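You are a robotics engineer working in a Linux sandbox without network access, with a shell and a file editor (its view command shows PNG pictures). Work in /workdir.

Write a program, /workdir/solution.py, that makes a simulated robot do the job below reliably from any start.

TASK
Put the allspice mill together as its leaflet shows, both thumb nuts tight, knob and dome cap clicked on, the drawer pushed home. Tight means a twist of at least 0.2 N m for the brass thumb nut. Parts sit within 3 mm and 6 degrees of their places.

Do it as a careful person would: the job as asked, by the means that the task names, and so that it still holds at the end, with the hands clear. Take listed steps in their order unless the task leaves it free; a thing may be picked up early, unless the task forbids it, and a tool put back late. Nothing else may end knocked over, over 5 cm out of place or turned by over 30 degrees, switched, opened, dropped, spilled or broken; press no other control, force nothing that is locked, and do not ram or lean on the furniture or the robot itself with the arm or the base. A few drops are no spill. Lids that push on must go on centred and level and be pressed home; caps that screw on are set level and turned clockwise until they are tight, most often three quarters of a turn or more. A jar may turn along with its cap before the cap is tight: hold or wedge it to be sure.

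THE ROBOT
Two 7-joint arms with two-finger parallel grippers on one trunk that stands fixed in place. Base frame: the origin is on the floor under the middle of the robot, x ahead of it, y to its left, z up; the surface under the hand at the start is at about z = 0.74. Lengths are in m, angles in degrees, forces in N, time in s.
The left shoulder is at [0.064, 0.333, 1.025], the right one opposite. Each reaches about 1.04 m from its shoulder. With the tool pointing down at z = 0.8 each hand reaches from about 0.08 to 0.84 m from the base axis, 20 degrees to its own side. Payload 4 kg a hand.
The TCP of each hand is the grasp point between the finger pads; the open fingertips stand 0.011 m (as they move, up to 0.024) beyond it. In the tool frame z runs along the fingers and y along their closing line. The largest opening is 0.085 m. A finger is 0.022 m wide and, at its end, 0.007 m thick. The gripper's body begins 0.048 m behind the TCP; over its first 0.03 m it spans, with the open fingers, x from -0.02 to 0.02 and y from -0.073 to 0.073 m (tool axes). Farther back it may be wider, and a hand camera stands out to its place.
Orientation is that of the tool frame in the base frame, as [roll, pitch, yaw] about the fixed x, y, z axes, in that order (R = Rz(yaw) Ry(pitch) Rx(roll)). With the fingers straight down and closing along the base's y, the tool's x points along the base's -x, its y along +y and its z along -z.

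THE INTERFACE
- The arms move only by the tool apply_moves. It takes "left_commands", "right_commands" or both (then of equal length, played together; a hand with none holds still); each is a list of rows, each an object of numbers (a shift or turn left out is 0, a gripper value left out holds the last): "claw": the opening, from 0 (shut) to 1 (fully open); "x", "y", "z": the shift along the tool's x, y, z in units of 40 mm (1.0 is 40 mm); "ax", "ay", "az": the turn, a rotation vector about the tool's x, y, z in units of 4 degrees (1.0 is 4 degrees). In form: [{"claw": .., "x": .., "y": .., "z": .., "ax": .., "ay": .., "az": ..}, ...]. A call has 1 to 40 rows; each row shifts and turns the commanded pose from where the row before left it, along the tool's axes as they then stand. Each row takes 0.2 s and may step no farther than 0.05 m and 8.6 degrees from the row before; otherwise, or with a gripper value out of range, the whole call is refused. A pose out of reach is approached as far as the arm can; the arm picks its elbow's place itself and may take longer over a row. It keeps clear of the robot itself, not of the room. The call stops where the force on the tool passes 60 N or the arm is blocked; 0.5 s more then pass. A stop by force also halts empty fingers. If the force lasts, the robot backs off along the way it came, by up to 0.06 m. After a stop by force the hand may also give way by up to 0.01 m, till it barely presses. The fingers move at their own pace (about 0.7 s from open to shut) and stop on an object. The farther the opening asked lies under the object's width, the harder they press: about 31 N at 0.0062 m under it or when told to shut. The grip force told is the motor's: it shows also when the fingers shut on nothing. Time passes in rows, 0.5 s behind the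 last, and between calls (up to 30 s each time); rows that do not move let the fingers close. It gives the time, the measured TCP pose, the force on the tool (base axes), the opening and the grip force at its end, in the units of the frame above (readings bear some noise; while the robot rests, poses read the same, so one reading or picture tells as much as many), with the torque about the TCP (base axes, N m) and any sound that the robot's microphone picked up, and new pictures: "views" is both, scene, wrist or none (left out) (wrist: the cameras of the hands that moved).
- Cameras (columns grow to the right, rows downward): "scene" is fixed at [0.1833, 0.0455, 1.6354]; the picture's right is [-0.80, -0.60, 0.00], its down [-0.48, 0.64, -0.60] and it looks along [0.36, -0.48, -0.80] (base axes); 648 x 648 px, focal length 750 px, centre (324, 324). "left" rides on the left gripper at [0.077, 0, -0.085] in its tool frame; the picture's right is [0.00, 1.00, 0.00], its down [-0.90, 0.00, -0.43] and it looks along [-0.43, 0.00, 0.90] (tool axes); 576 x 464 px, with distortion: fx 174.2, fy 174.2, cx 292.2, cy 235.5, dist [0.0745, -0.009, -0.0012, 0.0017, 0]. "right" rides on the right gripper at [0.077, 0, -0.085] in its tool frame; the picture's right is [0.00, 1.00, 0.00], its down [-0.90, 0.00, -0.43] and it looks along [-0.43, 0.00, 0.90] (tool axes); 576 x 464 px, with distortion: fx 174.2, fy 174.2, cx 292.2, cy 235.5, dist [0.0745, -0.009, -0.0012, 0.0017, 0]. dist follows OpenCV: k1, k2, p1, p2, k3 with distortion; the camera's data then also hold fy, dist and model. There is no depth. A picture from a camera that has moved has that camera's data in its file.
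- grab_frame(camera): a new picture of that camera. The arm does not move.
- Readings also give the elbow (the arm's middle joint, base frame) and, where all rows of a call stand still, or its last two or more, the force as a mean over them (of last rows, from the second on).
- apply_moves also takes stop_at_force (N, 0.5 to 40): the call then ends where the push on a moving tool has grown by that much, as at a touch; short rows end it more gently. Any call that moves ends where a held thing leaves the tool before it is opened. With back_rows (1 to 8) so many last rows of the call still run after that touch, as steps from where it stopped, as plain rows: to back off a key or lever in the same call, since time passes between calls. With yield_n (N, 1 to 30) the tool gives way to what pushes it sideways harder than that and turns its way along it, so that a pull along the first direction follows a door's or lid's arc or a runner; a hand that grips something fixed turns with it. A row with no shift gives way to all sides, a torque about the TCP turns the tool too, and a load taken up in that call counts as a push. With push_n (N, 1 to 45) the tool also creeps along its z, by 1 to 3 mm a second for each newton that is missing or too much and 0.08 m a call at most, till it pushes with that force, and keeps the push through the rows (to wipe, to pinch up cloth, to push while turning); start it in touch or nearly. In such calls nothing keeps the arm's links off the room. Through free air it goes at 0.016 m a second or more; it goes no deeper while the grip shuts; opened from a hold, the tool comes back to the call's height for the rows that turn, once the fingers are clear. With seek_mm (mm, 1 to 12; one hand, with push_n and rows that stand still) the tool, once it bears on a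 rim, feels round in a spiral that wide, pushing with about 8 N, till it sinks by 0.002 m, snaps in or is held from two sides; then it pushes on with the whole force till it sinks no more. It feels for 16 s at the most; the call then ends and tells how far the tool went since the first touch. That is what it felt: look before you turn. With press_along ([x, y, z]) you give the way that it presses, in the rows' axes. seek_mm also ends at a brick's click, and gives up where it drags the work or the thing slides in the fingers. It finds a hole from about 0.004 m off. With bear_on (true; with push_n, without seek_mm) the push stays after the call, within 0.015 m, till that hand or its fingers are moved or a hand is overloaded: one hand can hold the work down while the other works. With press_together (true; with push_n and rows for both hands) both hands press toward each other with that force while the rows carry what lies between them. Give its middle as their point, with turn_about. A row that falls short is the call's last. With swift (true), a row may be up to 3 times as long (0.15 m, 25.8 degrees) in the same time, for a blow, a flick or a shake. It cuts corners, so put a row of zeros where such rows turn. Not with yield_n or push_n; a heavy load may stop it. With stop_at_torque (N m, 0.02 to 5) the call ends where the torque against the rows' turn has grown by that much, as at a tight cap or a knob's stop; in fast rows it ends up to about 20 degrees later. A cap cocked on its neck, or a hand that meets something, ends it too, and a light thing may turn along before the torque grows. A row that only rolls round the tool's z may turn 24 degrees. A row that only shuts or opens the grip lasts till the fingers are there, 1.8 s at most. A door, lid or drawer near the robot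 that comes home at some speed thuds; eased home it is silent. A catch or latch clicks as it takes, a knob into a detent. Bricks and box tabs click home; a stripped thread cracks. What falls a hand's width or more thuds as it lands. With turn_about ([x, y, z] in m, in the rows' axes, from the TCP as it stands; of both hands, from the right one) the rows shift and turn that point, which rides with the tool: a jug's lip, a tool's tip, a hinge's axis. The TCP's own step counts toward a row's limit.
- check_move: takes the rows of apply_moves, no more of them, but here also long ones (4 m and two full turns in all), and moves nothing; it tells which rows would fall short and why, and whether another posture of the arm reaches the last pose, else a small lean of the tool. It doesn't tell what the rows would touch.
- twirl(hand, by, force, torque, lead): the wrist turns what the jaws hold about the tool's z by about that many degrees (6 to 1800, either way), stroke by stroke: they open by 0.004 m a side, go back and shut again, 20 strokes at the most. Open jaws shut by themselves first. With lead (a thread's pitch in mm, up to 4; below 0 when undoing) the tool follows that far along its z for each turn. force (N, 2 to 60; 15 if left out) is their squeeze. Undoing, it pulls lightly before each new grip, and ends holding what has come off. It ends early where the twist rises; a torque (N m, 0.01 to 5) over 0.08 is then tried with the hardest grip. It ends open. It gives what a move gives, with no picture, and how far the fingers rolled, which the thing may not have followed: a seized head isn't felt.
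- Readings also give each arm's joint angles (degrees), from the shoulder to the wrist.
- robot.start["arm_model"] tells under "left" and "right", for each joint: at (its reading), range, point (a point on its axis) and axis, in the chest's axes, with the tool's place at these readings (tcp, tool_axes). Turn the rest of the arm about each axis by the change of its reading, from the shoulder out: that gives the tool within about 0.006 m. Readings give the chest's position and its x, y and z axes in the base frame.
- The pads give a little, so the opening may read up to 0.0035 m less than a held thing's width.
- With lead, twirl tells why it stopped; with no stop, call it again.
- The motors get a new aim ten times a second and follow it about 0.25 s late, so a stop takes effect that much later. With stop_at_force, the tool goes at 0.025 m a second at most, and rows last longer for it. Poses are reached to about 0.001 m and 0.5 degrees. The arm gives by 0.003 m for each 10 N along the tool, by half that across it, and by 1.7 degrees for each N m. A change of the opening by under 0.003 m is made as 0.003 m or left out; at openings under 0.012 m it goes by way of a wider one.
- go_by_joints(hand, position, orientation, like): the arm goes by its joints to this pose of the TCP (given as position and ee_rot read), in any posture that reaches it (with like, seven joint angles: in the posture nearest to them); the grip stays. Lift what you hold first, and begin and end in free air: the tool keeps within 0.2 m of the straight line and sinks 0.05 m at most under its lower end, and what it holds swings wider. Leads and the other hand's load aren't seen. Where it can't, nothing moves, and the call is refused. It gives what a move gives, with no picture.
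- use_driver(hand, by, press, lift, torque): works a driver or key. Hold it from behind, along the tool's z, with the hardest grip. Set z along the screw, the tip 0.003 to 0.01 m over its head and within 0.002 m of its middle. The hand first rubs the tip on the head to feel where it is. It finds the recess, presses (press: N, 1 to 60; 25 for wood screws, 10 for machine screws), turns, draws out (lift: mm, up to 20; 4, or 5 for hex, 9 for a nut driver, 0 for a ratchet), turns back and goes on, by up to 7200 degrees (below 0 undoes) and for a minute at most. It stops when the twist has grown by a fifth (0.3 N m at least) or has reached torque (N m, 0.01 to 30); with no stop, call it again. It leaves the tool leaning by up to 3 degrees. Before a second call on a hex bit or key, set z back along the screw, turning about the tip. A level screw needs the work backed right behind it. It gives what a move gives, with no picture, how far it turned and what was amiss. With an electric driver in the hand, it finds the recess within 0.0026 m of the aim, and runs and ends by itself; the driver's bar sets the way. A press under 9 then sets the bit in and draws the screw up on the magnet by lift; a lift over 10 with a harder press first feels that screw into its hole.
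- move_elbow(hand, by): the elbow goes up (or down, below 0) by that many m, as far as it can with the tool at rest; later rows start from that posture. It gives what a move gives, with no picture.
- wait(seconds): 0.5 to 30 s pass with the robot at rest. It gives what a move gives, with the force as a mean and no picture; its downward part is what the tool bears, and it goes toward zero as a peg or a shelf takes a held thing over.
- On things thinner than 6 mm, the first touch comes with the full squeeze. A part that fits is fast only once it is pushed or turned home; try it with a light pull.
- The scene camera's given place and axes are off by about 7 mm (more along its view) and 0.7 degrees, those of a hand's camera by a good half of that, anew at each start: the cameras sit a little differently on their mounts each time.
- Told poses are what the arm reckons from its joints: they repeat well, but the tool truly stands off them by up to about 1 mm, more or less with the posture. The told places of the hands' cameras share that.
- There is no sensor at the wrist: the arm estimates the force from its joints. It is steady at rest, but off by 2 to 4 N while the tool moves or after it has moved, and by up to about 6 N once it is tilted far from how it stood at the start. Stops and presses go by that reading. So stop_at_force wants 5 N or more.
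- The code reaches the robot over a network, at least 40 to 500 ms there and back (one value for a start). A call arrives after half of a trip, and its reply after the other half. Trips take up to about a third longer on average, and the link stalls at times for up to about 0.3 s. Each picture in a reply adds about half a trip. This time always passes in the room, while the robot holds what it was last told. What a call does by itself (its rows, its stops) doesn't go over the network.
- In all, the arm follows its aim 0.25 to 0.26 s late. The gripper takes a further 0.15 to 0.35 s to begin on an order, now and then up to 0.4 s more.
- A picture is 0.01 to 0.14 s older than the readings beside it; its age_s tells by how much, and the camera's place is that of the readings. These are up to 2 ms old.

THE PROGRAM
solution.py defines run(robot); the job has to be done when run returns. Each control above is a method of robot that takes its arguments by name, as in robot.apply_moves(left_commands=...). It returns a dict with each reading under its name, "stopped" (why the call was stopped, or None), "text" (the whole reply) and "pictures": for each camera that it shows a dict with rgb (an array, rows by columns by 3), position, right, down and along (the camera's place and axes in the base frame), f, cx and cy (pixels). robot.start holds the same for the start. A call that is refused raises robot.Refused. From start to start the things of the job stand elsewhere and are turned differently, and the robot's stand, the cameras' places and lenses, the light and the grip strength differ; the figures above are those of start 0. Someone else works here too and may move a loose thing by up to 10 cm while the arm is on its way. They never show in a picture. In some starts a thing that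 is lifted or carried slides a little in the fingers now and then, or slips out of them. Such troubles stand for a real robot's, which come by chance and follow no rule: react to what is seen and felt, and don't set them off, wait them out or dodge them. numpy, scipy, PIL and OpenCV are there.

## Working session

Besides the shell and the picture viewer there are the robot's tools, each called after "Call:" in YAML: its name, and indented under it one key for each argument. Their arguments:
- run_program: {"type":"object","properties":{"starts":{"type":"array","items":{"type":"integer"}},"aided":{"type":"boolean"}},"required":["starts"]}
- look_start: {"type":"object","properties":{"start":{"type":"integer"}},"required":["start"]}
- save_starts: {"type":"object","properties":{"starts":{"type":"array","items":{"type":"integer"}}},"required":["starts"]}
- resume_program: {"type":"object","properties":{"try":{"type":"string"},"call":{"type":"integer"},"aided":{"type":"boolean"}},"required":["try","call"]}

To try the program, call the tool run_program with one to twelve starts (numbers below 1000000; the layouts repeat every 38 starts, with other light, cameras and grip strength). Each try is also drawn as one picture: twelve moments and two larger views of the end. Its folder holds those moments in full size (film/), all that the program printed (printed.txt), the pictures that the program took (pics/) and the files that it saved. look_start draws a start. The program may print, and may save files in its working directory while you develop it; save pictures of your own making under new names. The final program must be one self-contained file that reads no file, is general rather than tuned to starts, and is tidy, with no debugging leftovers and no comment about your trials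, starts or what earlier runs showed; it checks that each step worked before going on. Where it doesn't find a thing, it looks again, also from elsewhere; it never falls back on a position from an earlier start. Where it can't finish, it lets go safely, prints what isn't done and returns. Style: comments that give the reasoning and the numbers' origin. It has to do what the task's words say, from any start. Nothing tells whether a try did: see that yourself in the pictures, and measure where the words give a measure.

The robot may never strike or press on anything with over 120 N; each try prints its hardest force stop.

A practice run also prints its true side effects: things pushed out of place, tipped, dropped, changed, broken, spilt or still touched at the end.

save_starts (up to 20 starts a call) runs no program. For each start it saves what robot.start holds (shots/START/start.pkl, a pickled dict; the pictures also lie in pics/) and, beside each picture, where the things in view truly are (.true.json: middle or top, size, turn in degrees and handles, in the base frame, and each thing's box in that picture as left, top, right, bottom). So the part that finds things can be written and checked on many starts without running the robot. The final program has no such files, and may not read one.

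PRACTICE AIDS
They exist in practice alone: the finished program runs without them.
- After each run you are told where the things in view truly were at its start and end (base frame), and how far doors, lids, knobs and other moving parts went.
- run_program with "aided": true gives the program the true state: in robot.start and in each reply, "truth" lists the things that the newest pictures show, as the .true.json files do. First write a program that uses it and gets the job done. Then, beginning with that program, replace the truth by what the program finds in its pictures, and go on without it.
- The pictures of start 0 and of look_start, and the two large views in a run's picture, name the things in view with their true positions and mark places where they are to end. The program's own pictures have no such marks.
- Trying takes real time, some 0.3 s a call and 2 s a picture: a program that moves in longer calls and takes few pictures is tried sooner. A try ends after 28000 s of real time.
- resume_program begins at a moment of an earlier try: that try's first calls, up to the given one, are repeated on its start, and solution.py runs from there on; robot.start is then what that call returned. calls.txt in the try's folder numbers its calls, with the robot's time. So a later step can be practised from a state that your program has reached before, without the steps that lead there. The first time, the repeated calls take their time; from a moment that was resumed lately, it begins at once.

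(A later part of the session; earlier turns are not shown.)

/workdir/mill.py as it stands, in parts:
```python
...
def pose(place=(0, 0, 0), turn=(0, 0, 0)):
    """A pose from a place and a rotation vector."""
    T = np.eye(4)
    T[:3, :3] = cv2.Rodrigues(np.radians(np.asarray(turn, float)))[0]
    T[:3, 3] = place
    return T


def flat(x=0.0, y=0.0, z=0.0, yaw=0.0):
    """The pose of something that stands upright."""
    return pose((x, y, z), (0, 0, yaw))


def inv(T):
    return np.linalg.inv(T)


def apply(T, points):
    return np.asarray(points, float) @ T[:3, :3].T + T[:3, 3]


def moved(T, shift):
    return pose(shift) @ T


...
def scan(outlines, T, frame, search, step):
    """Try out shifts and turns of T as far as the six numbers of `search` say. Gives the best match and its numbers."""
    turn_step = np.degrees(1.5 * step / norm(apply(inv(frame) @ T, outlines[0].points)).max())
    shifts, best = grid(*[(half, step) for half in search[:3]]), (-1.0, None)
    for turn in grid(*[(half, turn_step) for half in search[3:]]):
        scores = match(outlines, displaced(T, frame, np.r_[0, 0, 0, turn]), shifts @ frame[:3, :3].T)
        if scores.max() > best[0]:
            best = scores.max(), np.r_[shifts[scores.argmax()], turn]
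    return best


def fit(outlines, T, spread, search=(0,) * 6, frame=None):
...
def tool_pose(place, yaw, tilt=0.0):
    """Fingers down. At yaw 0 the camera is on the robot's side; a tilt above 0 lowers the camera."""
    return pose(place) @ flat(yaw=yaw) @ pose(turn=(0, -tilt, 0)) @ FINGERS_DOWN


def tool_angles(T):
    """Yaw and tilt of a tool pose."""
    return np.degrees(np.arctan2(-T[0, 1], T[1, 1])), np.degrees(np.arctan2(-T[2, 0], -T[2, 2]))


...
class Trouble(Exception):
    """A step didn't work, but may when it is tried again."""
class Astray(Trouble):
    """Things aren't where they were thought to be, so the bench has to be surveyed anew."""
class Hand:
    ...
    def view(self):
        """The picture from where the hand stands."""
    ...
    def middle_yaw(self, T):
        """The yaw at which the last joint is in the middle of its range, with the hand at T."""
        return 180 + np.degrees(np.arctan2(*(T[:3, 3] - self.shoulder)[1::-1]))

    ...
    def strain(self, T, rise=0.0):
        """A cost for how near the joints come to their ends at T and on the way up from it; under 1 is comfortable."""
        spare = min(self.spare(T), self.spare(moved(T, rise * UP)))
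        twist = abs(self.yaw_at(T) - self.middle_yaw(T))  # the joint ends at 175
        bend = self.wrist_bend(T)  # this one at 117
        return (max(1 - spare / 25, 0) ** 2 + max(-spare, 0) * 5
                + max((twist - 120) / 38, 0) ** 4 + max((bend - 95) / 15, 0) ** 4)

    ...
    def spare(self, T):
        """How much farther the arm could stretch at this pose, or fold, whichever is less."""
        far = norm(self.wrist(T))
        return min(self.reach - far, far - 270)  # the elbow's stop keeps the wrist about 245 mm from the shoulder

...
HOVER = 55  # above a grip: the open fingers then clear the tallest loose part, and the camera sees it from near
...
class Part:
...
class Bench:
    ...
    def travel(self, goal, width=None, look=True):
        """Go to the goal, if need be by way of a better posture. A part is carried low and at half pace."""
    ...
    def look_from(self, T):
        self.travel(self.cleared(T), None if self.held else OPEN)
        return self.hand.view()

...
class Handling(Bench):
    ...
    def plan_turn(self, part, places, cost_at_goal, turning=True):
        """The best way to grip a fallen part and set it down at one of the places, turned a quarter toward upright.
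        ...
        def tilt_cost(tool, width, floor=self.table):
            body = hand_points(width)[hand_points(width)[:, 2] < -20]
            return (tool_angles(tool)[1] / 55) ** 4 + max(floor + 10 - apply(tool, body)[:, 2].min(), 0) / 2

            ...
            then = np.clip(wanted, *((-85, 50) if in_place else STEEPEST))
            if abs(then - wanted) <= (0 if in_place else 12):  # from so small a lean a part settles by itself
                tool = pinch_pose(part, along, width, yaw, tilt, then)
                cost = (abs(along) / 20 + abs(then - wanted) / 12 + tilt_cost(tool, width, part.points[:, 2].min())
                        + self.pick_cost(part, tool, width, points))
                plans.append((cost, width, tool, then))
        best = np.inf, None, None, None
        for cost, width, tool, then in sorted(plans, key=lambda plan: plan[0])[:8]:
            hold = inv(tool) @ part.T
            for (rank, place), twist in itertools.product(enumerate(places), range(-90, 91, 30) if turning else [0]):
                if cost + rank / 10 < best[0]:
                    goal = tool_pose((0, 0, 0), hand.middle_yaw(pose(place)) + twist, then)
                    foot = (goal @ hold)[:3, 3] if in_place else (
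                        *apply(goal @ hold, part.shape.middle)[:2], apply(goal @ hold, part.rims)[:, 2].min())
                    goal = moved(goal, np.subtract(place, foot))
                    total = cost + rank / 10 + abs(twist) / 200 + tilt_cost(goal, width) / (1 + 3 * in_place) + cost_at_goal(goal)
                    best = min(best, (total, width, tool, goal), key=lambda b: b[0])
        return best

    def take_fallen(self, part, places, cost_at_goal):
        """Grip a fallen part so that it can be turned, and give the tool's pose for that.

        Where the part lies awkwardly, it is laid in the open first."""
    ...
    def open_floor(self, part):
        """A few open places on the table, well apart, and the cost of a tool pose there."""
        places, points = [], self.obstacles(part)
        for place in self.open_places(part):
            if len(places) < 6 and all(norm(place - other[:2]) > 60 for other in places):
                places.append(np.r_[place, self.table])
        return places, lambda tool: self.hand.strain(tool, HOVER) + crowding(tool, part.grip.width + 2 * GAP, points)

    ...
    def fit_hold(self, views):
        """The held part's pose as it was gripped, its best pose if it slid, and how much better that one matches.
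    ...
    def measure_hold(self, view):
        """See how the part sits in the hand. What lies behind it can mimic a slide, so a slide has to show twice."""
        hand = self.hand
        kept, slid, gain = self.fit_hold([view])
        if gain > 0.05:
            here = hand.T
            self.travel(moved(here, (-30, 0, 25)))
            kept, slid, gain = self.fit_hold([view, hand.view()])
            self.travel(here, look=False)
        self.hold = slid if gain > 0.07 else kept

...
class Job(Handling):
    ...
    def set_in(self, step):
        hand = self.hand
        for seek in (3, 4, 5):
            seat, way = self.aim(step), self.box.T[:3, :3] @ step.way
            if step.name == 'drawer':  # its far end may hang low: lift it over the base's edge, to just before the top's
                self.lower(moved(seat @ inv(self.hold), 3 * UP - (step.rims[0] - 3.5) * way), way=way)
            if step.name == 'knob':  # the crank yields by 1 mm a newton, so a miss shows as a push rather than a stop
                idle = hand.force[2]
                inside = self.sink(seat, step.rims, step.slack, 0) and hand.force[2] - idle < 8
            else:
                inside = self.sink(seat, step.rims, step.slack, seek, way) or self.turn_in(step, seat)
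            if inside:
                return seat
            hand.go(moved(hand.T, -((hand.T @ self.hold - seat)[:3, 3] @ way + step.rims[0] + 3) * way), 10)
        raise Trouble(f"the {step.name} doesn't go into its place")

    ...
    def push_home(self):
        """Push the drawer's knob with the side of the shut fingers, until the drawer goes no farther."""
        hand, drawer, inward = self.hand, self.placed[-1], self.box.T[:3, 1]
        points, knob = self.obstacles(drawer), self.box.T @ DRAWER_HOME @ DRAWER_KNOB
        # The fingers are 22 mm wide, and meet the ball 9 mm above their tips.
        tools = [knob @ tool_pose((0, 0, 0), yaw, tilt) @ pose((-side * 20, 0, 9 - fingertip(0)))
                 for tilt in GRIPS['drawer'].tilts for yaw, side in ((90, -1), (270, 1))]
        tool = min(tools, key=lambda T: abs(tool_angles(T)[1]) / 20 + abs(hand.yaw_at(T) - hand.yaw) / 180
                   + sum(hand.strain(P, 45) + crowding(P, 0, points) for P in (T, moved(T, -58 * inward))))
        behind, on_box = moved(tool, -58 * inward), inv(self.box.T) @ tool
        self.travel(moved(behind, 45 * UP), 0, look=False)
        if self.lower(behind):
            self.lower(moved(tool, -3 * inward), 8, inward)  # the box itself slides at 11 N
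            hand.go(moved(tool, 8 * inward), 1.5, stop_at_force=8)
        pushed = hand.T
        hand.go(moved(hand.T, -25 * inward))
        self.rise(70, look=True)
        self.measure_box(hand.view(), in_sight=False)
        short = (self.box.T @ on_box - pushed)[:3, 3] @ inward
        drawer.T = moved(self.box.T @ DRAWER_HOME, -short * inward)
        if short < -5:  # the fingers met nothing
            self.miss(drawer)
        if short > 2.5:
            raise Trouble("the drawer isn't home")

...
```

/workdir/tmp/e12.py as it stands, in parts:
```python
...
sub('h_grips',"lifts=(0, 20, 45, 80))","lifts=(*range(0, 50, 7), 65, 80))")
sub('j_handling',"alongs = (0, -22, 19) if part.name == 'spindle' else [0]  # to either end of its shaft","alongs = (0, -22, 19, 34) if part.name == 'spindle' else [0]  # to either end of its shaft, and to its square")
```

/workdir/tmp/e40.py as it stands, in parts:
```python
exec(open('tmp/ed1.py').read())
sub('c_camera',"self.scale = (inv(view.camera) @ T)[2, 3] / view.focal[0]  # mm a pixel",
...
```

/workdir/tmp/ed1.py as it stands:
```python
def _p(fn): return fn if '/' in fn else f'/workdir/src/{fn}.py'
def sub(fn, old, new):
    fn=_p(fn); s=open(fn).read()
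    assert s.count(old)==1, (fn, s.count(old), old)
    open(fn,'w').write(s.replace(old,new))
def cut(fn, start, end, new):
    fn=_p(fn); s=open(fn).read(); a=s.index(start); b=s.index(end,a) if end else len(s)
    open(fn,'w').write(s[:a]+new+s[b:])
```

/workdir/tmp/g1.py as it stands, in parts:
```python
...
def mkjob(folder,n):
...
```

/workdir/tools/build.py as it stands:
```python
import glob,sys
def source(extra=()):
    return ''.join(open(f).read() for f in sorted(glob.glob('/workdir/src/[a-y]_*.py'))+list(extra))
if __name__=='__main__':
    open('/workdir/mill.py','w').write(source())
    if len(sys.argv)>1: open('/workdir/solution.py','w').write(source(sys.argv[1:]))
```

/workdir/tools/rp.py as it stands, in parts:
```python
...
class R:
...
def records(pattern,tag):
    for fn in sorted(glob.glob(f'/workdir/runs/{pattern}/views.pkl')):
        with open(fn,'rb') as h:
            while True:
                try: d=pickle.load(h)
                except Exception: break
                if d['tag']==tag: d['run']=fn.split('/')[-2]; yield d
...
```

```bash
cd /workdir; sed -n '/^237 searched hopper/,$p' runs/038_start14/log.txt | grep -v '^    #' | grep -v 'box q' | cut -c1-200 | head -130
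```

```text
237 searched hopper True truth [ 404. -307.  763.] foot 740 yaw 57.0 tilt 0 in box frame [([-207.0, -251.0, 24.0], 0)]
237 grip hopper [-0. -0. 60.] [75.  0.] 56.5 room 13.0
246 spot hopper True merit 0.69 moved [ 0.07 -0.58] 0.0 tool yaw 75 tilt 0 
258 TROUBLE the hopper slipped out of the fingers
258 STATE at call 82 placed 2
258 dropped_in hopper False lost True [([-131.0, -144.0, 24.0], 0)]
308   locate hopper 20  22.05 [ 536. -424.] [739.] merit 0.21 mid [ 520.7 -441.7  766.5] lean 88 axis 81 yaw -99 cpu 1.2
308   locate hopper 20  22.05 [ 706. -248.] [739. 755.] merit 0.00 mid [ 706. -248.  762.] lean 0 axis 0 yaw 0 cpu 2.0
308   locate hopper 20  22.05 [ 561. -436.] [739. 806.] merit 0.14 mid [ 548.8 -445.3  833.9] lean 89 axis -102 yaw 79 cpu 2.1
308   locate hopper 20  22.05 [ 649. -512.] [739. 806.] merit 0.00 mid [ 649.4 -512.2  762. ] lean 0 axis 0 yaw 0 cpu 1.6
334   locate hopper 3  16 [ 521. -442.] [739.] merit 0.16 mid [ 521.3 -439.5  767.2] lean 89 axis -100 yaw 80 cpu 1.0
334   locate hopper 3 leaning 16 [ 521. -442.] [739.] merit 0.26 mid [ 519.2 -443.   772.6] lean 73 axis 84 yaw -96 cpu 5.8
334 examine hopper False rest 0 truth [ 510. -385.  763.] foot 740 yaw 62.0 tilt 0
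353   locate hopper 3  16 [ 549. -445.] [739. 805.] merit 0.15 mid [ 565.  -458.2  833.2] lean 89 axis -12 yaw 169 cpu 1.5
353   locate hopper 3 leaning 16 [ 549. -445.] [739. 805.] merit 0.22 mid [ 536.4 -449.1  770.2] lean 154 axis -15 yaw -14 cpu 10.8
353   locate hopper 3  16 [ 536. -449.] [739. 805.] merit 0.22 mid [ 519.2 -442.2  766.2] lean 90 axis 79 yaw 80 cpu 1.4
353   locate hopper 3 leaning 16 [ 536. -449.] [739. 805.] merit 0.26 mid [ 518.6 -441.9  772.8] lean 74 axis -103 yaw 77 cpu 10.8
353 examine hopper False rest 0 truth [ 510. -385.  763.] foot 740 yaw 62.0 tilt 0
390   locate hopper 3  16 [ 706. -248.] [739. 755.] merit 0.00 mid [ 706. -248.  762.] lean 0 axis 0 yaw 0 cpu 1.5
390   locate hopper 3 leaning 16 [ 706. -248.] [739. 755.] merit 0.14 mid [ 718.9 -242.4  773.9] lean 73 axis 179 yaw -1 cpu 11.0
390   locate hopper 3  16 [ 719. -242.] [739. 755.] merit 0.00 mid [ 718.9 -242.4  762. ] lean 0 axis 0 yaw 0 cpu 1.5
390   locate hopper 3 leaning 16 [ 719. -242.] [739. 755.] merit 0.20 mid [ 725.2 -232.5  786.5] lean 106 axis -6 yaw -7 cpu 11.0
390 examine hopper False rest 0 truth [ 510. -385.  763.] foot 740 yaw 62.0 tilt 0
429   locate hopper 3  16 [ 649. -512.] [739. 806.] merit 0.13 mid [ 646.5 -497.   834.6] lean 89 axis 17 yaw -162 cpu 1.0
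429   locate hopper 3 leaning 16 [ 649. -512.] [739. 806.] merit 0.19 mid [ 651.3 -498.2  839.4] lean 78 axis -3 yaw 178 cpu 8.6
429   locate hopper 3  16 [ 651. -498.] [739. 806.] merit 0.14 mid [ 647.7 -497.4  835. ] lean 90 axis -168 yaw 11 cpu 1.2
429   locate hopper 3 leaning 16 [ 651. -498.] [739. 806.] merit 0.19 mid [ 651.4 -499.5  838.6] lean 78 axis -3 yaw 173 cpu 10.2
429 examine hopper False rest 0 truth [ 510. -385.  763.] foot 740 yaw 62.0 tilt 0
463   locate hopper 3  16 [ 651. -518.] [739. 806.] merit 0.13 mid [ 646.4 -535.4  835. ] lean 90 axis -10 yaw 170 cpu 1.1
463   locate hopper 3 leaning 16 [ 651. -518.] [739. 806.] merit 0.21 mid [ 645.5 -502.9  839.6] lean 103 axis -7 yaw -6 cpu 6.5
463   locate hopper 3  16 [ 645. -503.] [739. 806.] merit 0.13 mid [ 648.5 -520.5  835.1] lean 90 axis -11 yaw 169 cpu 1.1
463   locate hopper 3 leaning 16 [ 645. -503.] [739. 806.] merit 0.19 mid [ 645.7 -502.3  841.2] lean 103 axis -7 yaw -6 cpu 6.6
463 examine hopper False rest 0 truth [ 510. -385.  763.] foot 740 yaw 62.0 tilt 0
463 TROUBLE the hopper isn't to be found
463 searched hopper False truth [ 510. -385.  763.] foot 740 yaw 62.0 tilt 0 in box frame [([-131.0, -144.0, 24.0], 0)]
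551   locate hopper 3  16 [ 510. -384.] [739.] merit 0.69 mid [ 510.5 -383.8  761.7] lean 0 axis 0 yaw 0 cpu 0.9
551 examine hopper True rest 0 truth [ 510. -385.  763.] foot 740 yaw 62.0 tilt 0
551 mount [ 3.15  4.6   3.11 -0.48 -0.06 -0.33] table 739.0 bias [0.73 1.97 0.94] cpu 156
551 13 box 651,-518,-91; burr 651,-518,-91; spindle 651,-517,-1; cap 588,-351,0; nut 642,-340,0; nut 693,-674,0; bush 552,-273,0; knob 489,-499,0; bridge 652,-209,84; ring 599,-400,0; drawer 450,-388,
551 STATE at call 140 placed 2
551 grip hopper [ 0. -0. 60.] [105.   0.] 56.5 room 13.0
556 spot hopper True merit 0.72 moved [-0.31 -0.12] 0.0 tool yaw 105 tilt -0 
567 hold hopper 1 kept [ 0.4 -0.7 -0.6] slid [ 0.9 -1.5 -0.5] gain -0.01 w 56.8 yaw 104 tilt -0 TRUE [ 1.2  0.5 -1.2] tilt 0 (thought 0)
578 sink hopper True calls 4 off (box frame) [0.1 0.9 0.6] F [-0.2  1.2  2.6]
581 part hopper 1 q 0.72 [-0.3  0.2 68.   0.   0.  90. ] truth [ 652. -519.  831.] foot 808 yaw 61.0 tilt 0 box yaw -91.1
581 STATE at call 151 placed 3
581 grip bridge [-0.  0. 26.] [-0.  0.] 24 room 13.0
585 spot bridge True merit 0.76 moved [ 0.39 -1.04] 0.0 tool yaw 84 tilt 0 
597 hold bridge 1 kept [-0.3 -0.1 -0.9] slid [-0.3 -0.1 -0.8] gain -0.00 w 24.0 yaw 89 tilt -0 TRUE [ 1.4  0.5 -1.4] tilt 0 (thought 0)
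606 sink bridge True calls 4 off (box frame) [ 0.5 -0.5  0.5] F [ 0.7 -1.2  2.6]
611 part bridge 1 q 0.69 [  1.   -0.7 114.    0.    0.  180. ] truth [ 651. -519.  858.] foot 854 yaw -91.0 tilt 0 box yaw -91.0
611 STATE at call 163 placed 4
611 grip nut [ 0. -1. 28.] [105. -10.] 26 room 13.0
616 spot nut True merit 0.81 moved [ 0.45 -1.21] 0.0 tool yaw 105 tilt -10 
626 hold nut 1 kept [-0.1  0.  -0.2] slid [-1.1  1.2 -2.5] gain 0.00 w 26.0 yaw 104 tilt -10 TRUE [ 1.5  0.4 -1.3] tilt 1 (thought 0)
631 sink nut True calls 3 off (box frame) [ 0.7  0.2 -0. ] F [ 0.2 -0.5  2.4]
634 part bridge 1 q 0.69 [ -1.4  -0.6 114.    0.    0.  180. ] truth [ 651. -519.  858.] foot 854 yaw -91.0 tilt 0 box yaw -91.2
634 part nut 1 q 0.87 [ 52.4   0.2 128.    0.    0.   90. ] truth [ 650. -572.  875.] foot 868 yaw -42.0 tilt 0 box yaw -91.2
634 nut before truth [ 650. -572.  875.] foot 868 yaw -42.0 tilt 0
802 part nut 2 q 0.83 [ 52.    0.1 120.9   0.    0.    0. ] truth [ 650. -572.  869.] foot 862 yaw -72.0 tilt 0 box yaw -91.1
802 part bridge 1 q 0.63 [ -1.1  -0.5 114.    0.    0.  180. ] truth [ 651. -519.  858.] foot 854 yaw -91.0 tilt 0 box yaw -91.1
802 nut after truth [ 650. -572.  869.] foot 862 yaw -72.0 tilt 0 turned 2243
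802 STATE at call 239 placed 5
802 grip nut [-0. -0. 27.] [60.  0.] 26 room 13.0
807 spot nut True merit 0.78 moved [-0.18 -1.05] 0.0 tool yaw 60 tilt -0 
817.4 ['heard: thud']
819 TROUBLE the nut slipped out of the fingers
819 STATE at call 245 placed 5
831 part nut 3 q 0.29 [-52.   0. 125.   0.   0.  -0.] truth [ 650. -572.  869.] foot 862 yaw -72.0 tilt 0 box yaw -91.1
831 dropped_in nut False lost True [([-111.0, 108.0, 8.0], 180), ([55.0, -0.0, 130.0], 0)]
842   locate nut 3  16 [ 652. -465.] [739. 806. 861. 867.] merit 0.23 mid [ 635.8 -481.2  819.4] lean 90 axis 171 yaw 171 cpu 1.8
842   locate nut 3 leaning 16 [ 652. -465.] [739. 806. 861. 867.] merit 0.15 mid [ 634.3 -463.3  876.7] lean 50 axis 168 yaw -12 cpu 12.2
842   locate nut 3  16 [ 636. -481.] [739. 806. 861. 867.] merit 0.18 mid [ 623.9 -479.4  819.5] lean 92 axis -22 yaw -21 cpu 1.8
842   locate nut 3 leaning 16 [ 636. -481.] [739. 806. 861. 867.] merit 0.19 mid [ 626.8 -472.2  822.6] lean 76 axis 176 yaw -3 cpu 11.4
842 examine nut False rest 0 truth [ 650. -572.  869.] foot 862 yaw -72.0 tilt 0
921   locate nut 20  14.45 [ 552. -450.] [739.] merit 0.17 mid [ 552.1 -436.2  752.2] lean 90 axis -41 yaw -41 cpu 0.8
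921   locate nut 20  14.45 [ 756. -406.] [739.] merit 0.60 mid [ 760.5 -405.7  745.1] lean 0 axis 0 yaw 0 cpu 0.9
921   locate nut 20  14.45 [ 474. -456.] [739.] merit 0.41 mid [ 469.5 -442.4  752. ] lean 96 axis 169 yaw 170 cpu 0.7
921   locate nut 20  14.45 [ 658. -188.] [739. 755.] merit 0.22 mid [ 654.1 -199.6  767.8] lean 91 axis -10 yaw -10 cpu 1.3
921   locate nut 20  14.45 [ 654. -252.] [739. 755.] merit 0.13 mid [ 644.8 -267.4  767.6] lean 91 axis -8 yaw -9 cpu 1.2
921   locate nut 20  14.45 [ 561. -459.] [739. 806.] merit 0.13 mid [ 548.5 -463.   752.7] lean 91 axis -31 yaw -31 cpu 1.3
921   locate nut 20  14.45 [ 743. -425.] [739. 806.] merit 0.51 mid [ 760.1 -407.2  745.8] lean 0 axis 0 yaw 0 cpu 1.3
921   locate nut 20  14.45 [ 595. -475.] [739. 806. 861.] merit 0.20 mid [ 580.1 -467.1  819. ] lean 88 axis 124 yaw -58 cpu 1.6
921   locate nut 20  14.45 [ 605. -445.] [739. 806. 861.] merit 0.15 mid [ 602.8 -449.7  873.5] lean 92 axis -58 yaw -59 cpu 1.9
951   locate nut 3  16 [ 761. -406.] [739.] merit 0.66 mid [ 761.2 -406.6  744.9] lean 180 axis 0 yaw 180 cpu 0.8
951 examine nut True rest 2 truth [ 761. -409.  747.] foot 740 yaw 134.0 tilt 180
951 searched nut True truth [ 761. -409.  747.] foot 740 yaw 134.0 tilt 180 in box frame [([-111.0, 108.0, 8.0], 180), ([55.0, -0.0, 130.0], 0)]
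951 plan nut {} cost 9.0 pick [ 751. -401.  761.] [150. -55.] put [ 477. -280.  764.] [-172.   35.] cpu 0.9
951 plan nut {'turning': False} cost 0.8 pick [ 753. -407.  764.] [180. -20.] put [ 678. -381.  765.] [176. -20.] cpu 3.1
993   locate nut 3  16 [ 685. -382.] [739.] merit 0.65 mid [ 685.3 -380.4  745.7] lean 180 axis 0 yaw 180 cpu 0.9
993 examine nut True rest 2 truth [ 686. -382.  747.] foot 740 yaw 131.0 tilt 180
993 plan nut {} cost 1.3 pick [ 680. -372.  765.] [-60.  35.] put [ 667. -380.  762.] [176. -55.] cpu 2.4
1059   locate nut 3  16 [ 687. -382.] [739.] merit 0.53 mid [ 686.9 -377.3  751.4] lean 89 axis -4 yaw 178 cpu 0.7
1059   locate nut 3 leaning 16 [ 687. -382.] [739.] merit 0.57 mid [ 687.9 -377.2  751.5] lean 82 axis -4 yaw 176 cpu 4.3
1059 examine nut True rest 1 truth [ 687. -379.  753.] foot 736 yaw 86.0 tilt 90
1059 plan nut {} cost 340.1 pick [ 698. -378.  766.] [176.  25.] put [ 668. -376.  760.] [176. -55.] cpu 0.3
1059 plan nut {'turning': False} cost 0.1 pick [ 689. -377.  766.] [176.   0.] put [ 682. -377.  767.] [176.   0.] cpu 0.6
1100   locate nut 3  16 [ 681. -378.] [739.] merit 0.57 mid [ 680.9 -384.9  751.2] lean 88 axis -3 yaw 178 cpu 0.8
1100 examine nut True rest 1 truth [ 681. -387.  753.] foot 738 yaw -94.0 tilt 90
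1100 plan nut {} cost 290.3 pick [ 692. -385.  766.] [177.  25.] put [ 668. -376.  760.] [176. -55.] cpu 0.3
1109 TROUBLE the arm doesn't reach
1109 STATE at call 315 placed 5
1109 plan nut {} cost 290.3 pick [ 692. -385.  766.] [177.  25.] put [ 687. -384.  760.] [176. -55.] cpu 0.3
1109 plan nut {'turning': False} cost 0.2 pick [ 683. -385.  767.] [-93.   0.] put [ 699. -387.  768.] [176.   0.] cpu 0.6
1126 TROUBLE the nut slipped out of the fingers
1126 STATE at call 321 placed 5
1126 dropped_in nut False lost True [([-175.0, 112.0, 14.0], 90), ([55.0, -0.0, 130.0], 0)]
1178   locate nut 20  14.45 [ 552. -450.] [739.] merit 0.15 mid [ 552.2 -436.4  751.6] lean 90 axis -45 yaw 132 cpu 0.8
1178   locate nut 20  14.45 [ 764. -346.] [739.] merit 0.34 mid [ 766.5 -343.3  751.4] lean 90 axis -62 yaw -61 cpu 0.7
1178   locate nut 20  14.45 [ 474. -456.] [739.] merit 0.43 mid [ 469.9 -441.5  751.8] lean 96 axis 171 yaw 170 cpu 0.7
1178   locate nut 20  14.45 [ 658. -186.] [739. 755.] merit 0.21 mid [ 654.7 -197.7  767.9] lean 91 axis -8 yaw -9 cpu 1.2
1178   locate nut 20  14.45 [ 654. -252.] [739. 755.] merit 0.14 mid [ 645.7 -265.5  767.9] lean 92 axis -13 yaw -11 cpu 1.2
1178   locate nut 20  14.45 [ 561. -461.] [739. 806.] merit 0.13 mid [ 551.8 -465.4  752.3] lean 88 axis 149 yaw -31 cpu 1.3
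1178   locate nut 20  14.45 [ 629. -535.] [739. 806. 861.] merit 0.00 mid [ 629.3 -535.4  745.9] lean 0 axis 0 yaw 0 cpu 2.1
1178   locate nut 20  14.45 [ 595. -477.] [739. 806. 861.] merit 0.21 mid [ 579.6 -467.8  818.8] lean 89 axis 122 yaw -59 cpu 1.6
1178   locate nut 20  14.45 [ 603. -445.] [739. 806. 861.] merit 0.20 mid [ 587.3 -438.8  813.4] lean 180 axis 0 yaw 180 cpu 2.0
1208   locate nut 3  16 [ 470. -442.] [739.] merit 0.26 mid [ 461.  -445.7  750.8] lean 90 axis -10 yaw 170 cpu 0.7
1208   locate nut 3 leaning 16 [ 470. -442.] [739.] merit 0.24 mid [ 461.  -445.7  750. ] lean 90 axis -10 yaw 160 cpu 4.0
1208 examine nut False rest 1 truth [ 650. -572.  869.] foot 862 yaw -72.0 tilt 0
1227   locate nut 3  16 [ 767. -343.] [739.] merit 0.57 mid [ 767.5 -343.6  751.5] lean 91 axis -61 yaw -60 cpu 0.6
1227 examine nut True rest 1 truth [ 767. -345.  753.] foot 735 yaw 28.0 tilt 90
1227 searched nut True truth [ 767. -345.  753.] foot 735 yaw 28.0 tilt 90 in box frame [([-175.0, 112.0, 14.0], 90), ([55.0, -0.0, 130.0], 0)]
1227 plan nut {} cost 789.8 pick [ 773. -353.  766.] [119.  25.] put [ 702. -387.  760.] [175. -55.] cpu 0.3
1227 plan nut {'turning': False} cost 29.1 pick [ 763. -349.  765.] [-151.  -25.] put [ 482. -586.  766.] [150. -25.] cpu 0.5
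1257   locate nut 3  16 [ 767. -344.] [739.] merit 0.55 mid [ 767.8 -343.6  751.6] lean 90 axis -63 yaw -61 cpu 0.6
1257 examine nut True rest 1 truth [ 767. -345.  753.] foot 735 yaw 28.0 tilt 90
1257 TROUBLE the nut wasn't gripped
1257 STATE at call 356 placed 5
1257 plan nut {} cost 762.6 pick [ 773. -353.  766.] [117.  25.] put [ 677. -386.  760.] [175. -55.] cpu 0.3
1257 plan nut {'turning': False} cost 29.3 pick [ 763. -348.  766.] [27. 25.] put [ 471. -285.  766.] [-173.   25.] cpu 0.5
```

```bash
cd /workdir; export OMP_NUM_THREADS=1 OPENBLAS_NUM_THREADS=1; cat tmp/g1.py | head -30; cat > tmp/r2.py <<'EOF'
exec(open('tools/rp.py').read())
j=Job(R()); h=j.hand
print(h.shoulder,h.reach,h.length)
for x in range(360,740,30):
    p=np.array([x,-333.,762])
    print(x,'%.0f'%h.spare(tool_pose((x,-333,840),0)),[(y,t,round(h.strain(tool_pose(p,y,t),HOVER),1)) for y,t in ((180,35),(180,25),(180,-55),(90,35),(90,-55),(30,35),(30,-55))])
EOF
python3 tmp/r2.py
```

```text
exec(open('/workdir/tools/rp.py').read())
import time
def mkjob(folder,n):
    b=pickle.load(open(f'/workdir/runs/{folder}/bench.pkl','rb'))
    class RR:
        class Refused(Exception): pass
        start={**R.start,**b['start']}
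    j=Job(RR()); d=pickle.load(open(f'/workdir/runs/{folder}/state{n}.pkl','rb'))
    def mk(t): p=Part(t['name'],t['T']); vars(p).update(t); return p
    j.hand.mount,j.hand.biases=d.pop('mount'),d.pop('biases'); d.pop('mill_rims'); d.pop('n'); j.__dict__.update(d)
    j.box=mk(j.box); j.laid_out=[mk(t) for t in j.laid_out]; j.placed=[mk(t) for t in j.placed]; j.loose=[mk(t) for t in j.loose]
    return j
if __name__=='__main__':
    j=mkjob('029_start27',42)
    d=next(records('031_start27','examine')); part=next(p for p in j.loose if p.name=='spindle'); part.T=d['found'][1]; part.lost=False
    print(d['found'][0], (inv(j.box.T)@part.T).round(2))
    for k in range(4):
        cost,w,tool,goal=j.plan_turn(part,*j.open_floor(part),turning=False)
        print(cost,w,(inv(j.box.T)@tool)[:3,3],tool_angles(tool),'on part',apply(inv(part.T)@tool,(0,0,fingertip(w))),'crowd',crowding(tool,w+part.room,j.obstacles(part)))
        part.misses.append(tool)
[  58.43 -335.08 1024.8 ] 720.1481615586554 309.5008077533886
360 56 [(180, 35, 0), (180, 25, 0), (180, -55, np.float64(1402.0)), (90, 35, 0), (90, -55, 0), (30, 35, np.float64(516.7)), (30, -55, np.float64(0.4))]
390 84 [(180, 35, 0), (180, 25, 0), (180, -55, np.float64(1489.1)), (90, 35, 0), (90, -55, 0), (30, 35, np.float64(375.2)), (30, -55, np.float64(0.4))]
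420 112 [(180, 35, 0), (180, 25, 0), (180, -55, np.float64(900.4)), (90, 35, 0), (90, -55, 0), (30, 35, np.float64(231.3)), (30, -55, np.float64(0.4))]
450 141 [(180, 35, 0), (180, 25, 0), (180, -55, np.float64(685.9)), (90, 35, 0), (90, -55, 0), (30, 35, np.float64(86.7)), (30, -55, np.float64(0.4))]
480 170 [(180, 35, 0), (180, 25, 0), (180, -55, np.float64(521.0)), (90, 35, 0), (90, -55, 0), (30, 35, np.float64(0.7)), (30, -55, np.float64(0.6))]
510 198 [(180, 35, 0), (180, 25, 0), (180, -55, np.float64(362.6)), (90, 35, 0), (90, -55, 0), (30, 35, np.float64(0.4)), (30, -55, np.float64(1.9))]
540 223 [(180, 35, 0), (180, 25, 0), (180, -55, np.float64(206.5)), (90, 35, 0), (90, -55, 0), (30, 35, np.float64(0.4)), (30, -55, np.float64(10.0))]
570 194 [(180, 35, np.float64(0.0)), (180, 25, 0), (180, -55, np.float64(52.9)), (90, 35, 0), (90, -55, 0), (30, 35, np.float64(0.4)), (30, -55, np.float64(187.8))]
600 164 [(180, 35, np.float64(4.1)), (180, 25, 0), (180, -55, np.float64(0.0)), (90, 35, 0), (90, -55, 0), (30, 35, np.float64(0.4)), (30, -55, np.float64(341.4))]
630 135 [(180, 35, np.float64(171.1)), (180, 25, np.float64(0.2)), (180, -55, 0), (90, 35, 0), (90, -55, 0), (30, 35, np.float64(0.4)), (30, -55, np.float64(497.9))]
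660 106 [(180, 35, np.float64(327.6)), (180, 25, np.float64(83.0)), (180, -55, 0), (90, 35, 0), (90, -55, 0), (30, 35, np.float64(0.4)), (30, -55, np.float64(657.3))]
690 76 [(180, 35, np.float64(487.1)), (180, 25, np.float64(240.5)), (180, -55, 0), (90, 35, 0), (90, -55, 0), (30, 35, np.float64(0.4)), (30, -55, np.float64(819.7))]
720 47 [(180, 35, np.float64(649.4)), (180, 25, np.float64(398.0)), (180, -55, 0), (90, 35, 0), (90, -55, np.float64(0.6)), (30, 35, np.float64(0.4)), (30, -55, np.float64(985.1))]
```

```bash
cd /workdir; cat > tmp/e41.py <<'EOF'
exec(open('tmp/ed1.py').read())
cut('j_handling','            hold = inv(tool) @ part.T\n            for (rank, place)','        return best\n\n    def take_fallen','''            hold = inv(tool) @ part.T
            for (rank, place), twist in itertools.product(enumerate(places), range(-90, 91, 30 if turning else 90)):
                if cost + rank / 10 < best[0]:
                    middle = hand.middle_yaw(pose(place))
                    goal = tool_pose((0, 0, 0), middle + twist, then)
                    foot = (goal @ hold)[:3, 3] if in_place else (
                        *apply(goal @ hold, part.shape.middle)[:2], apply(goal @ hold, part.rims)[:, 2].min())
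                    goal = moved(goal, np.subtract(place, foot))
                    # A part that still lies should lie across the arm: sideways, the hand can tilt wherever it reaches.
                    lengthwise = abs((goal @ hold)[:3, 2] @ flat(yaw=middle)[:3, 0])
                    total = (cost + rank / 10 + abs(twist) / 200 + 2 * lengthwise
                             + tilt_cost(goal, width) / (1 + 3 * in_place) + cost_at_goal(goal))
                    best = min(best, (total, width, tool, goal), key=lambda b: b[0])
''')
sub('j_handling','''            self.travel(moved(here, (-30, 0, 25)))
            kept, slid, gain = self.fit_hold([view, hand.view()])
''','''            kept, slid, gain = self.fit_hold([view, self.look_from(moved(here, (-30, 0, 25)))])
''')
sub('k_job','''        raise Trouble(f"the {step.name} doesn't go into its place")''','''        raise Astray(f"the {step.name} doesn't go into its place")  # the pushing may have shoved the box''')
sub('k_job',"        if short < -5:  # the fingers met nothing\n","        if not -5 < short < 52:  # the fingers met nothing, or the drawer is farther out than where it was let go\n")
EOF
python3 tmp/e41.py; python3 tools/build.py; export OMP_NUM_THREADS=1 OPENBLAS_NUM_THREADS=1; ls runs/038_start14/*.pkl | tr '\n' ' '
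cat > tmp/r3.py <<'EOF'
__name__='x'
exec(open('tmp/g1.py').read())
def show(j,part):
    for turning in (True,False):
        t=time.process_time(); cost,w,tool,goal=j.plan_turn(part,*j.open_floor(part),turning=turning)
        if w: print('  ',turning,'%.1f'%cost,'pick',tool[:3,3].round(),np.round(tool_angles(tool)),'put',goal[:3,3].round(),np.round(tool_angles(goal)),'axis after',(goal@inv(tool)@part.T)[:3,2].round(1),'cpu %.1f'%(time.process_time()-t))
for run in ('038_start14','038_start17','038_start30','037_start19'):
  states=sorted(int(f.split('state')[-1][:-4]) for f in glob.glob(f'runs/{run}/state*.pkl'))
  for d in records(run,'examine'):
    if d['found'][0]<0.33: continue
    j=mkjob(run,states[0]); j.loose=[];j.placed=[]
    for (n,T,pl,h),own in zip(d['parts'],d['own']):
        if n=='box': j.box.T=T
        elif not own: (j.placed if pl else j.loose).append(Part(n,T))
    part=Part(d['name'],d['found'][1]); j.loose.append(part)
    if not part.rest: continue
    print(run,d['clock'],d['name'],'rest',part.rest,part.T[:3,3].round(),part.T[:3,2].round(1)); show(j,part)
EOF
timeout 500 python3 tmp/r3.py
```

```text
runs/038_start14/bench.pkl runs/038_start14/first.pkl runs/038_start14/state140.pkl runs/038_start14/state151.pkl runs/038_start14/state163.pkl runs/038_start14/state239.pkl runs/038_start14/state24.pkl runs/038_start14/state245.pkl runs/038_start14/state315.pkl runs/038_start14/state321.pkl runs/038_start14/state34.pkl runs/038_start14/state356.pkl runs/038_start14/state365.pkl runs/038_start14/state394.pkl runs/038_start14/state403.pkl runs/038_start14/state423.pkl runs/038_start14/state440.pkl runs/038_start14/state45.pkl runs/038_start14/state53.pkl runs/038_start14/state82.pkl runs/038_start14/views.pkl 038_start14 951.2 nut rest 2 [ 761. -407.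  752.] [ 0.  0. -1.]
   True 9.4 pick [ 751. -401.  761.] [150. -55.] put [ 687. -366.  764.] [-94.  35.] axis after [-0.1 -1.  -0. ] cpu 1.4
   False 0.8 pick [ 753. -407.  764.] [180. -20.] put [ 678. -381.  765.] [176. -20.] axis after [ 0. -0. -1.] cpu 3.2
038_start14 993.3 nut rest 2 [ 685. -380.  753.] [ 0.  0. -1.]
   True 1.8 pick [ 680. -372.  765.] [-60.  35.] put [ 687. -361.  762.] [ 86. -55.] axis after [-0.1 -1.  -0. ] cpu 2.7
   False 0.1 pick [ 685. -380.  764.] [-90.   0.] put [ 685. -380.  764.] [176.   0.] axis after [-0. -0. -1.] cpu 4.0
038_start14 1059.3 nut rest 1 [ 681. -377.  751.] [ 1.  -0.1  0.1]
   True 57.9 pick [ 698. -378.  765.] [176.  15.] put [ 672. -376.  761.] [176. -55.] axis after [ 0.2 -0.   1. ] cpu 0.4
   False 0.6 pick [ 690. -377.  767.] [176.   0.] put [ 681. -375.  767.] [-94.   0.] axis after [0.1 1.  0.1] cpu 1.0
038_start14 1100.0 nut rest 1 [ 674. -385.  751.] [ 1.  -0.1  0. ]
   True 304.7 pick [ 692. -385.  766.] [177.  25.] put [ 687. -384.  760.] [176. -55.] axis after [ 0.1 -0.   1. ] cpu 0.3
   False 0.2 pick [ 683. -385.  767.] [-93.   0.] put [ 699. -387.  768.] [176.   0.] axis after [-0.1 -1.   0. ] cpu 0.8
038_start14 1226.8 nut rest 1 [ 764. -338.  752.] [ 0.5 -0.9 -0. ]
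   True 789.8 pick [ 773. -353.  766.] [119.  25.] put [ 463. -275.  760.] [ 97. -55.] axis after [ 0.  -0.2  1. ] cpu 0.4
   False 24.5 pick [ 760. -350.  764.] [-151.  -45.] put [ 679. -389.  764.] [175. -45.] axis after [-0.1 -1.  -0. ] cpu 0.7
038_start14 1256.8 nut rest 1 [ 765. -337.  752.] [ 0.5 -0.9 -0. ]
   True 772.4 pick [ 773. -353.  766.] [117.  25.] put [ 463. -275.  760.] [ 97. -55.] axis after [ 0.  -0.2  1. ] cpu 0.4
   False 24.1 pick [ 760. -350.  764.] [-153.  -45.] put [ 680. -389.  764.] [175. -45.] axis after [-0.1 -1.  -0. ] cpu 0.7
038_start14 1284.6 nut rest 1 [ 767. -336.  751.] [ 0.5 -0.9 -0. ]
   True 801.2 pick [ 775. -352.  766.] [118.  25.] put [ 679. -385.  760.] [175. -55.] axis after [ 0.2 -0.   1. ] cpu 0.3
   False 27.7 pick [ 763. -348.  765.] [-152.  -40.] put [ 683. -388.  765.] [175. -40.] axis after [-0.1 -1.  -0. ] cpu 0.7
038_start14 1313.4 nut rest 1 [ 766. -336.  752.] [ 0.5 -0.9 -0. ]
   True 798.2 pick [ 775. -352.  766.] [118.  25.] put [ 679. -385.  760.] [175. -55.] axis after [ 0.2 -0.   1. ] cpu 0.3
   False 27.7 pick [ 763. -348.  765.] [-152.  -40.] put [ 683. -388.  765.] [175. -40.] axis after [-0.1 -1.  -0. ] cpu 0.7
038_start14 1400.0 nut rest 1 [ 767. -336.  750.] [ 0.4 -0.9 -0. ]
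   True 784.4 pick [ 775. -352.  765.] [117.  25.] put [ 679. -385.  760.] [175. -55.] axis after [ 0.2 -0.   1. ] cpu 0.3
   False 27.9 pick [ 763. -348.  763.] [-153.  -40.] put [ 683. -387.  765.] [175. -40.] axis after [-0.1 -1.  -0. ] cpu 0.6
038_start14 1445.5 nut rest 1 [ 691. -380.  750.] [-0.1 -1.   0. ]
   True 240.9 pick [ 690. -398.  765.] [86. 25.] put [ 679. -379.  760.] [176. -55.] axis after [ 0.2 -0.   1. ] cpu 0.4
   False 0.6 pick [ 691. -388.  765.] [-94.   5.] put [ 691. -381.  767.] [-94.   5.] axis after [-0.1 -1.   0. ] cpu 1.1
038_start14 1470.0 nut rest 1 [ 692. -380.  750.] [-0.1 -1.  -0. ]
   True 248.5 pick [ 690. -398.  765.] [86. 25.] put [ 679. -379.  760.] [176. -55.] axis after [ 0.2 -0.   1. ] cpu 0.4
   False 0.6 pick [ 691. -388.  765.] [-94.   5.] put [ 692. -381.  767.] [-94.   5.] axis after [-0.1 -1.  -0. ] cpu 1.1
038_start14 1506.1 nut rest 1 [ 473. -277.  751.] [-1.  -0.1 -0. ]
   True 9.1 pick [ 456. -279.  765.] [ 7. 25.] put [ 447. -265.  760.] [ 98. -55.] axis after [ 0.  -0.2  1. ] cpu 0.3
   False 0.6 pick [ 465. -278.  766.] [-173.    0.] put [ 448. -275.  767.] [98.  0.] axis after [-0.1  1.  -0. ] cpu 0.5
038_start17 741.3 bush rest 2 [ 542. -390.  759.] [ 0.  0. -1.]
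   True 2.6 pick [ 531. -384.  764.] [150. -45.] put [ 565. -253.  766.] [-82.  35.] axis after [ 0.1 -1.  -0.2] cpu 1.4
   False 0.1 pick [ 540. -391.  766.] [-150.  -10.] put [ 590. -465.  766.] [166. -10.] axis after [ 0. -0. -1.] cpu 2.3
038_start17 780.4 bush rest 1 [ 575. -260.  749.] [-0.8 -0.6  0. ]
   True 1.4 pick [ 555. -275.  762.] [-143.  -55.] put [ 538. -206.  766.] [-165.   34.] axis after [-0.  0.  1.] cpu 0.9
   False 0.5 pick [ 565. -268.  766.] [-143.    0.] put [ 575. -256.  766.] [98.  0.] axis after [-0.1  1.   0. ] cpu 0.5
038_start30 364.7 spindle rest 1 [ 749. -545.  753.] [-1.   0.3 -0.1]
   True 7.6 pick [ 679. -524.  767.] [-16.  15.] put [ 685. -534.  811.] [-136.  -80.] axis after [ 0. -0.  1.] cpu 0.9
   False 0.6 pick [ 684. -526.  765.] [164.   0.] put [ 702. -511.  765.] [74.  0.] axis after [ 0.3  1.  -0.1] cpu 1.1
038_start30 980.5 bush rest 1 [ 823. -164.  750.] [ 0.5 -0.9 -0. ]
   True 961.5 pick [ 833. -181.  767.] [122.  25.] put [ 446. -274.  763.] [ 97. -55.] axis after [ 0.  -0.2  1. ] cpu 0.3
   False 19.9 pick [ 828. -177.  767.] [-148.  -35.] put [ 519. -542.  766.] [156. -35.] axis after [-0.4 -0.9 -0. ] cpu 0.6
038_start30 1019.1 bush rest 1 [ 526. -534.  749.] [-0.4 -0.9  0. ]
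   True 1.3 pick [ 518. -556.  766.] [68. 35.] put [ 510. -561.  763.] [-176.  -54.] axis after [-0.  0.  1.] cpu 1.0
   False 0.5 pick [ 521. -547.  765.] [68.  0.] put [ 528. -556.  765.] [-116.    0.] axis after [0.4 0.9 0. ] cpu 0.7
037_start19 212.6 spindle rest 1 [ 711. -199.  756.] [-1.  -0.1 -0.1]
   True 22.4 pick [ 606. -207.  765.] [ 5. 15.] put [ 689. -445.  843.] [170. -83.] axis after [-0.  0.  1.] cpu 0.5
   False 15.1 pick [ 606. -207.  765.] [-175.  -10.] put [ 570. -105.  767.] [109. -10.] axis after [-0.3  0.9 -0.1] cpu 1.2
037_start19 263.2 spindle rest 1 [ 707. -198.  754.] [-1.  -0.1 -0.1]
   True 14.6 pick [ 600. -207.  766.] [ 5. 15.] put [ 684. -444.  846.] [170. -81.] axis after [0. 0. 1.] cpu 0.5
   False 10.4 pick [ 600. -207.  766.] [-175.  -15.] put [ 567. -126.  767.] [107. -15.] axis after [-0.3  1.  -0.1] cpu 1.2
```

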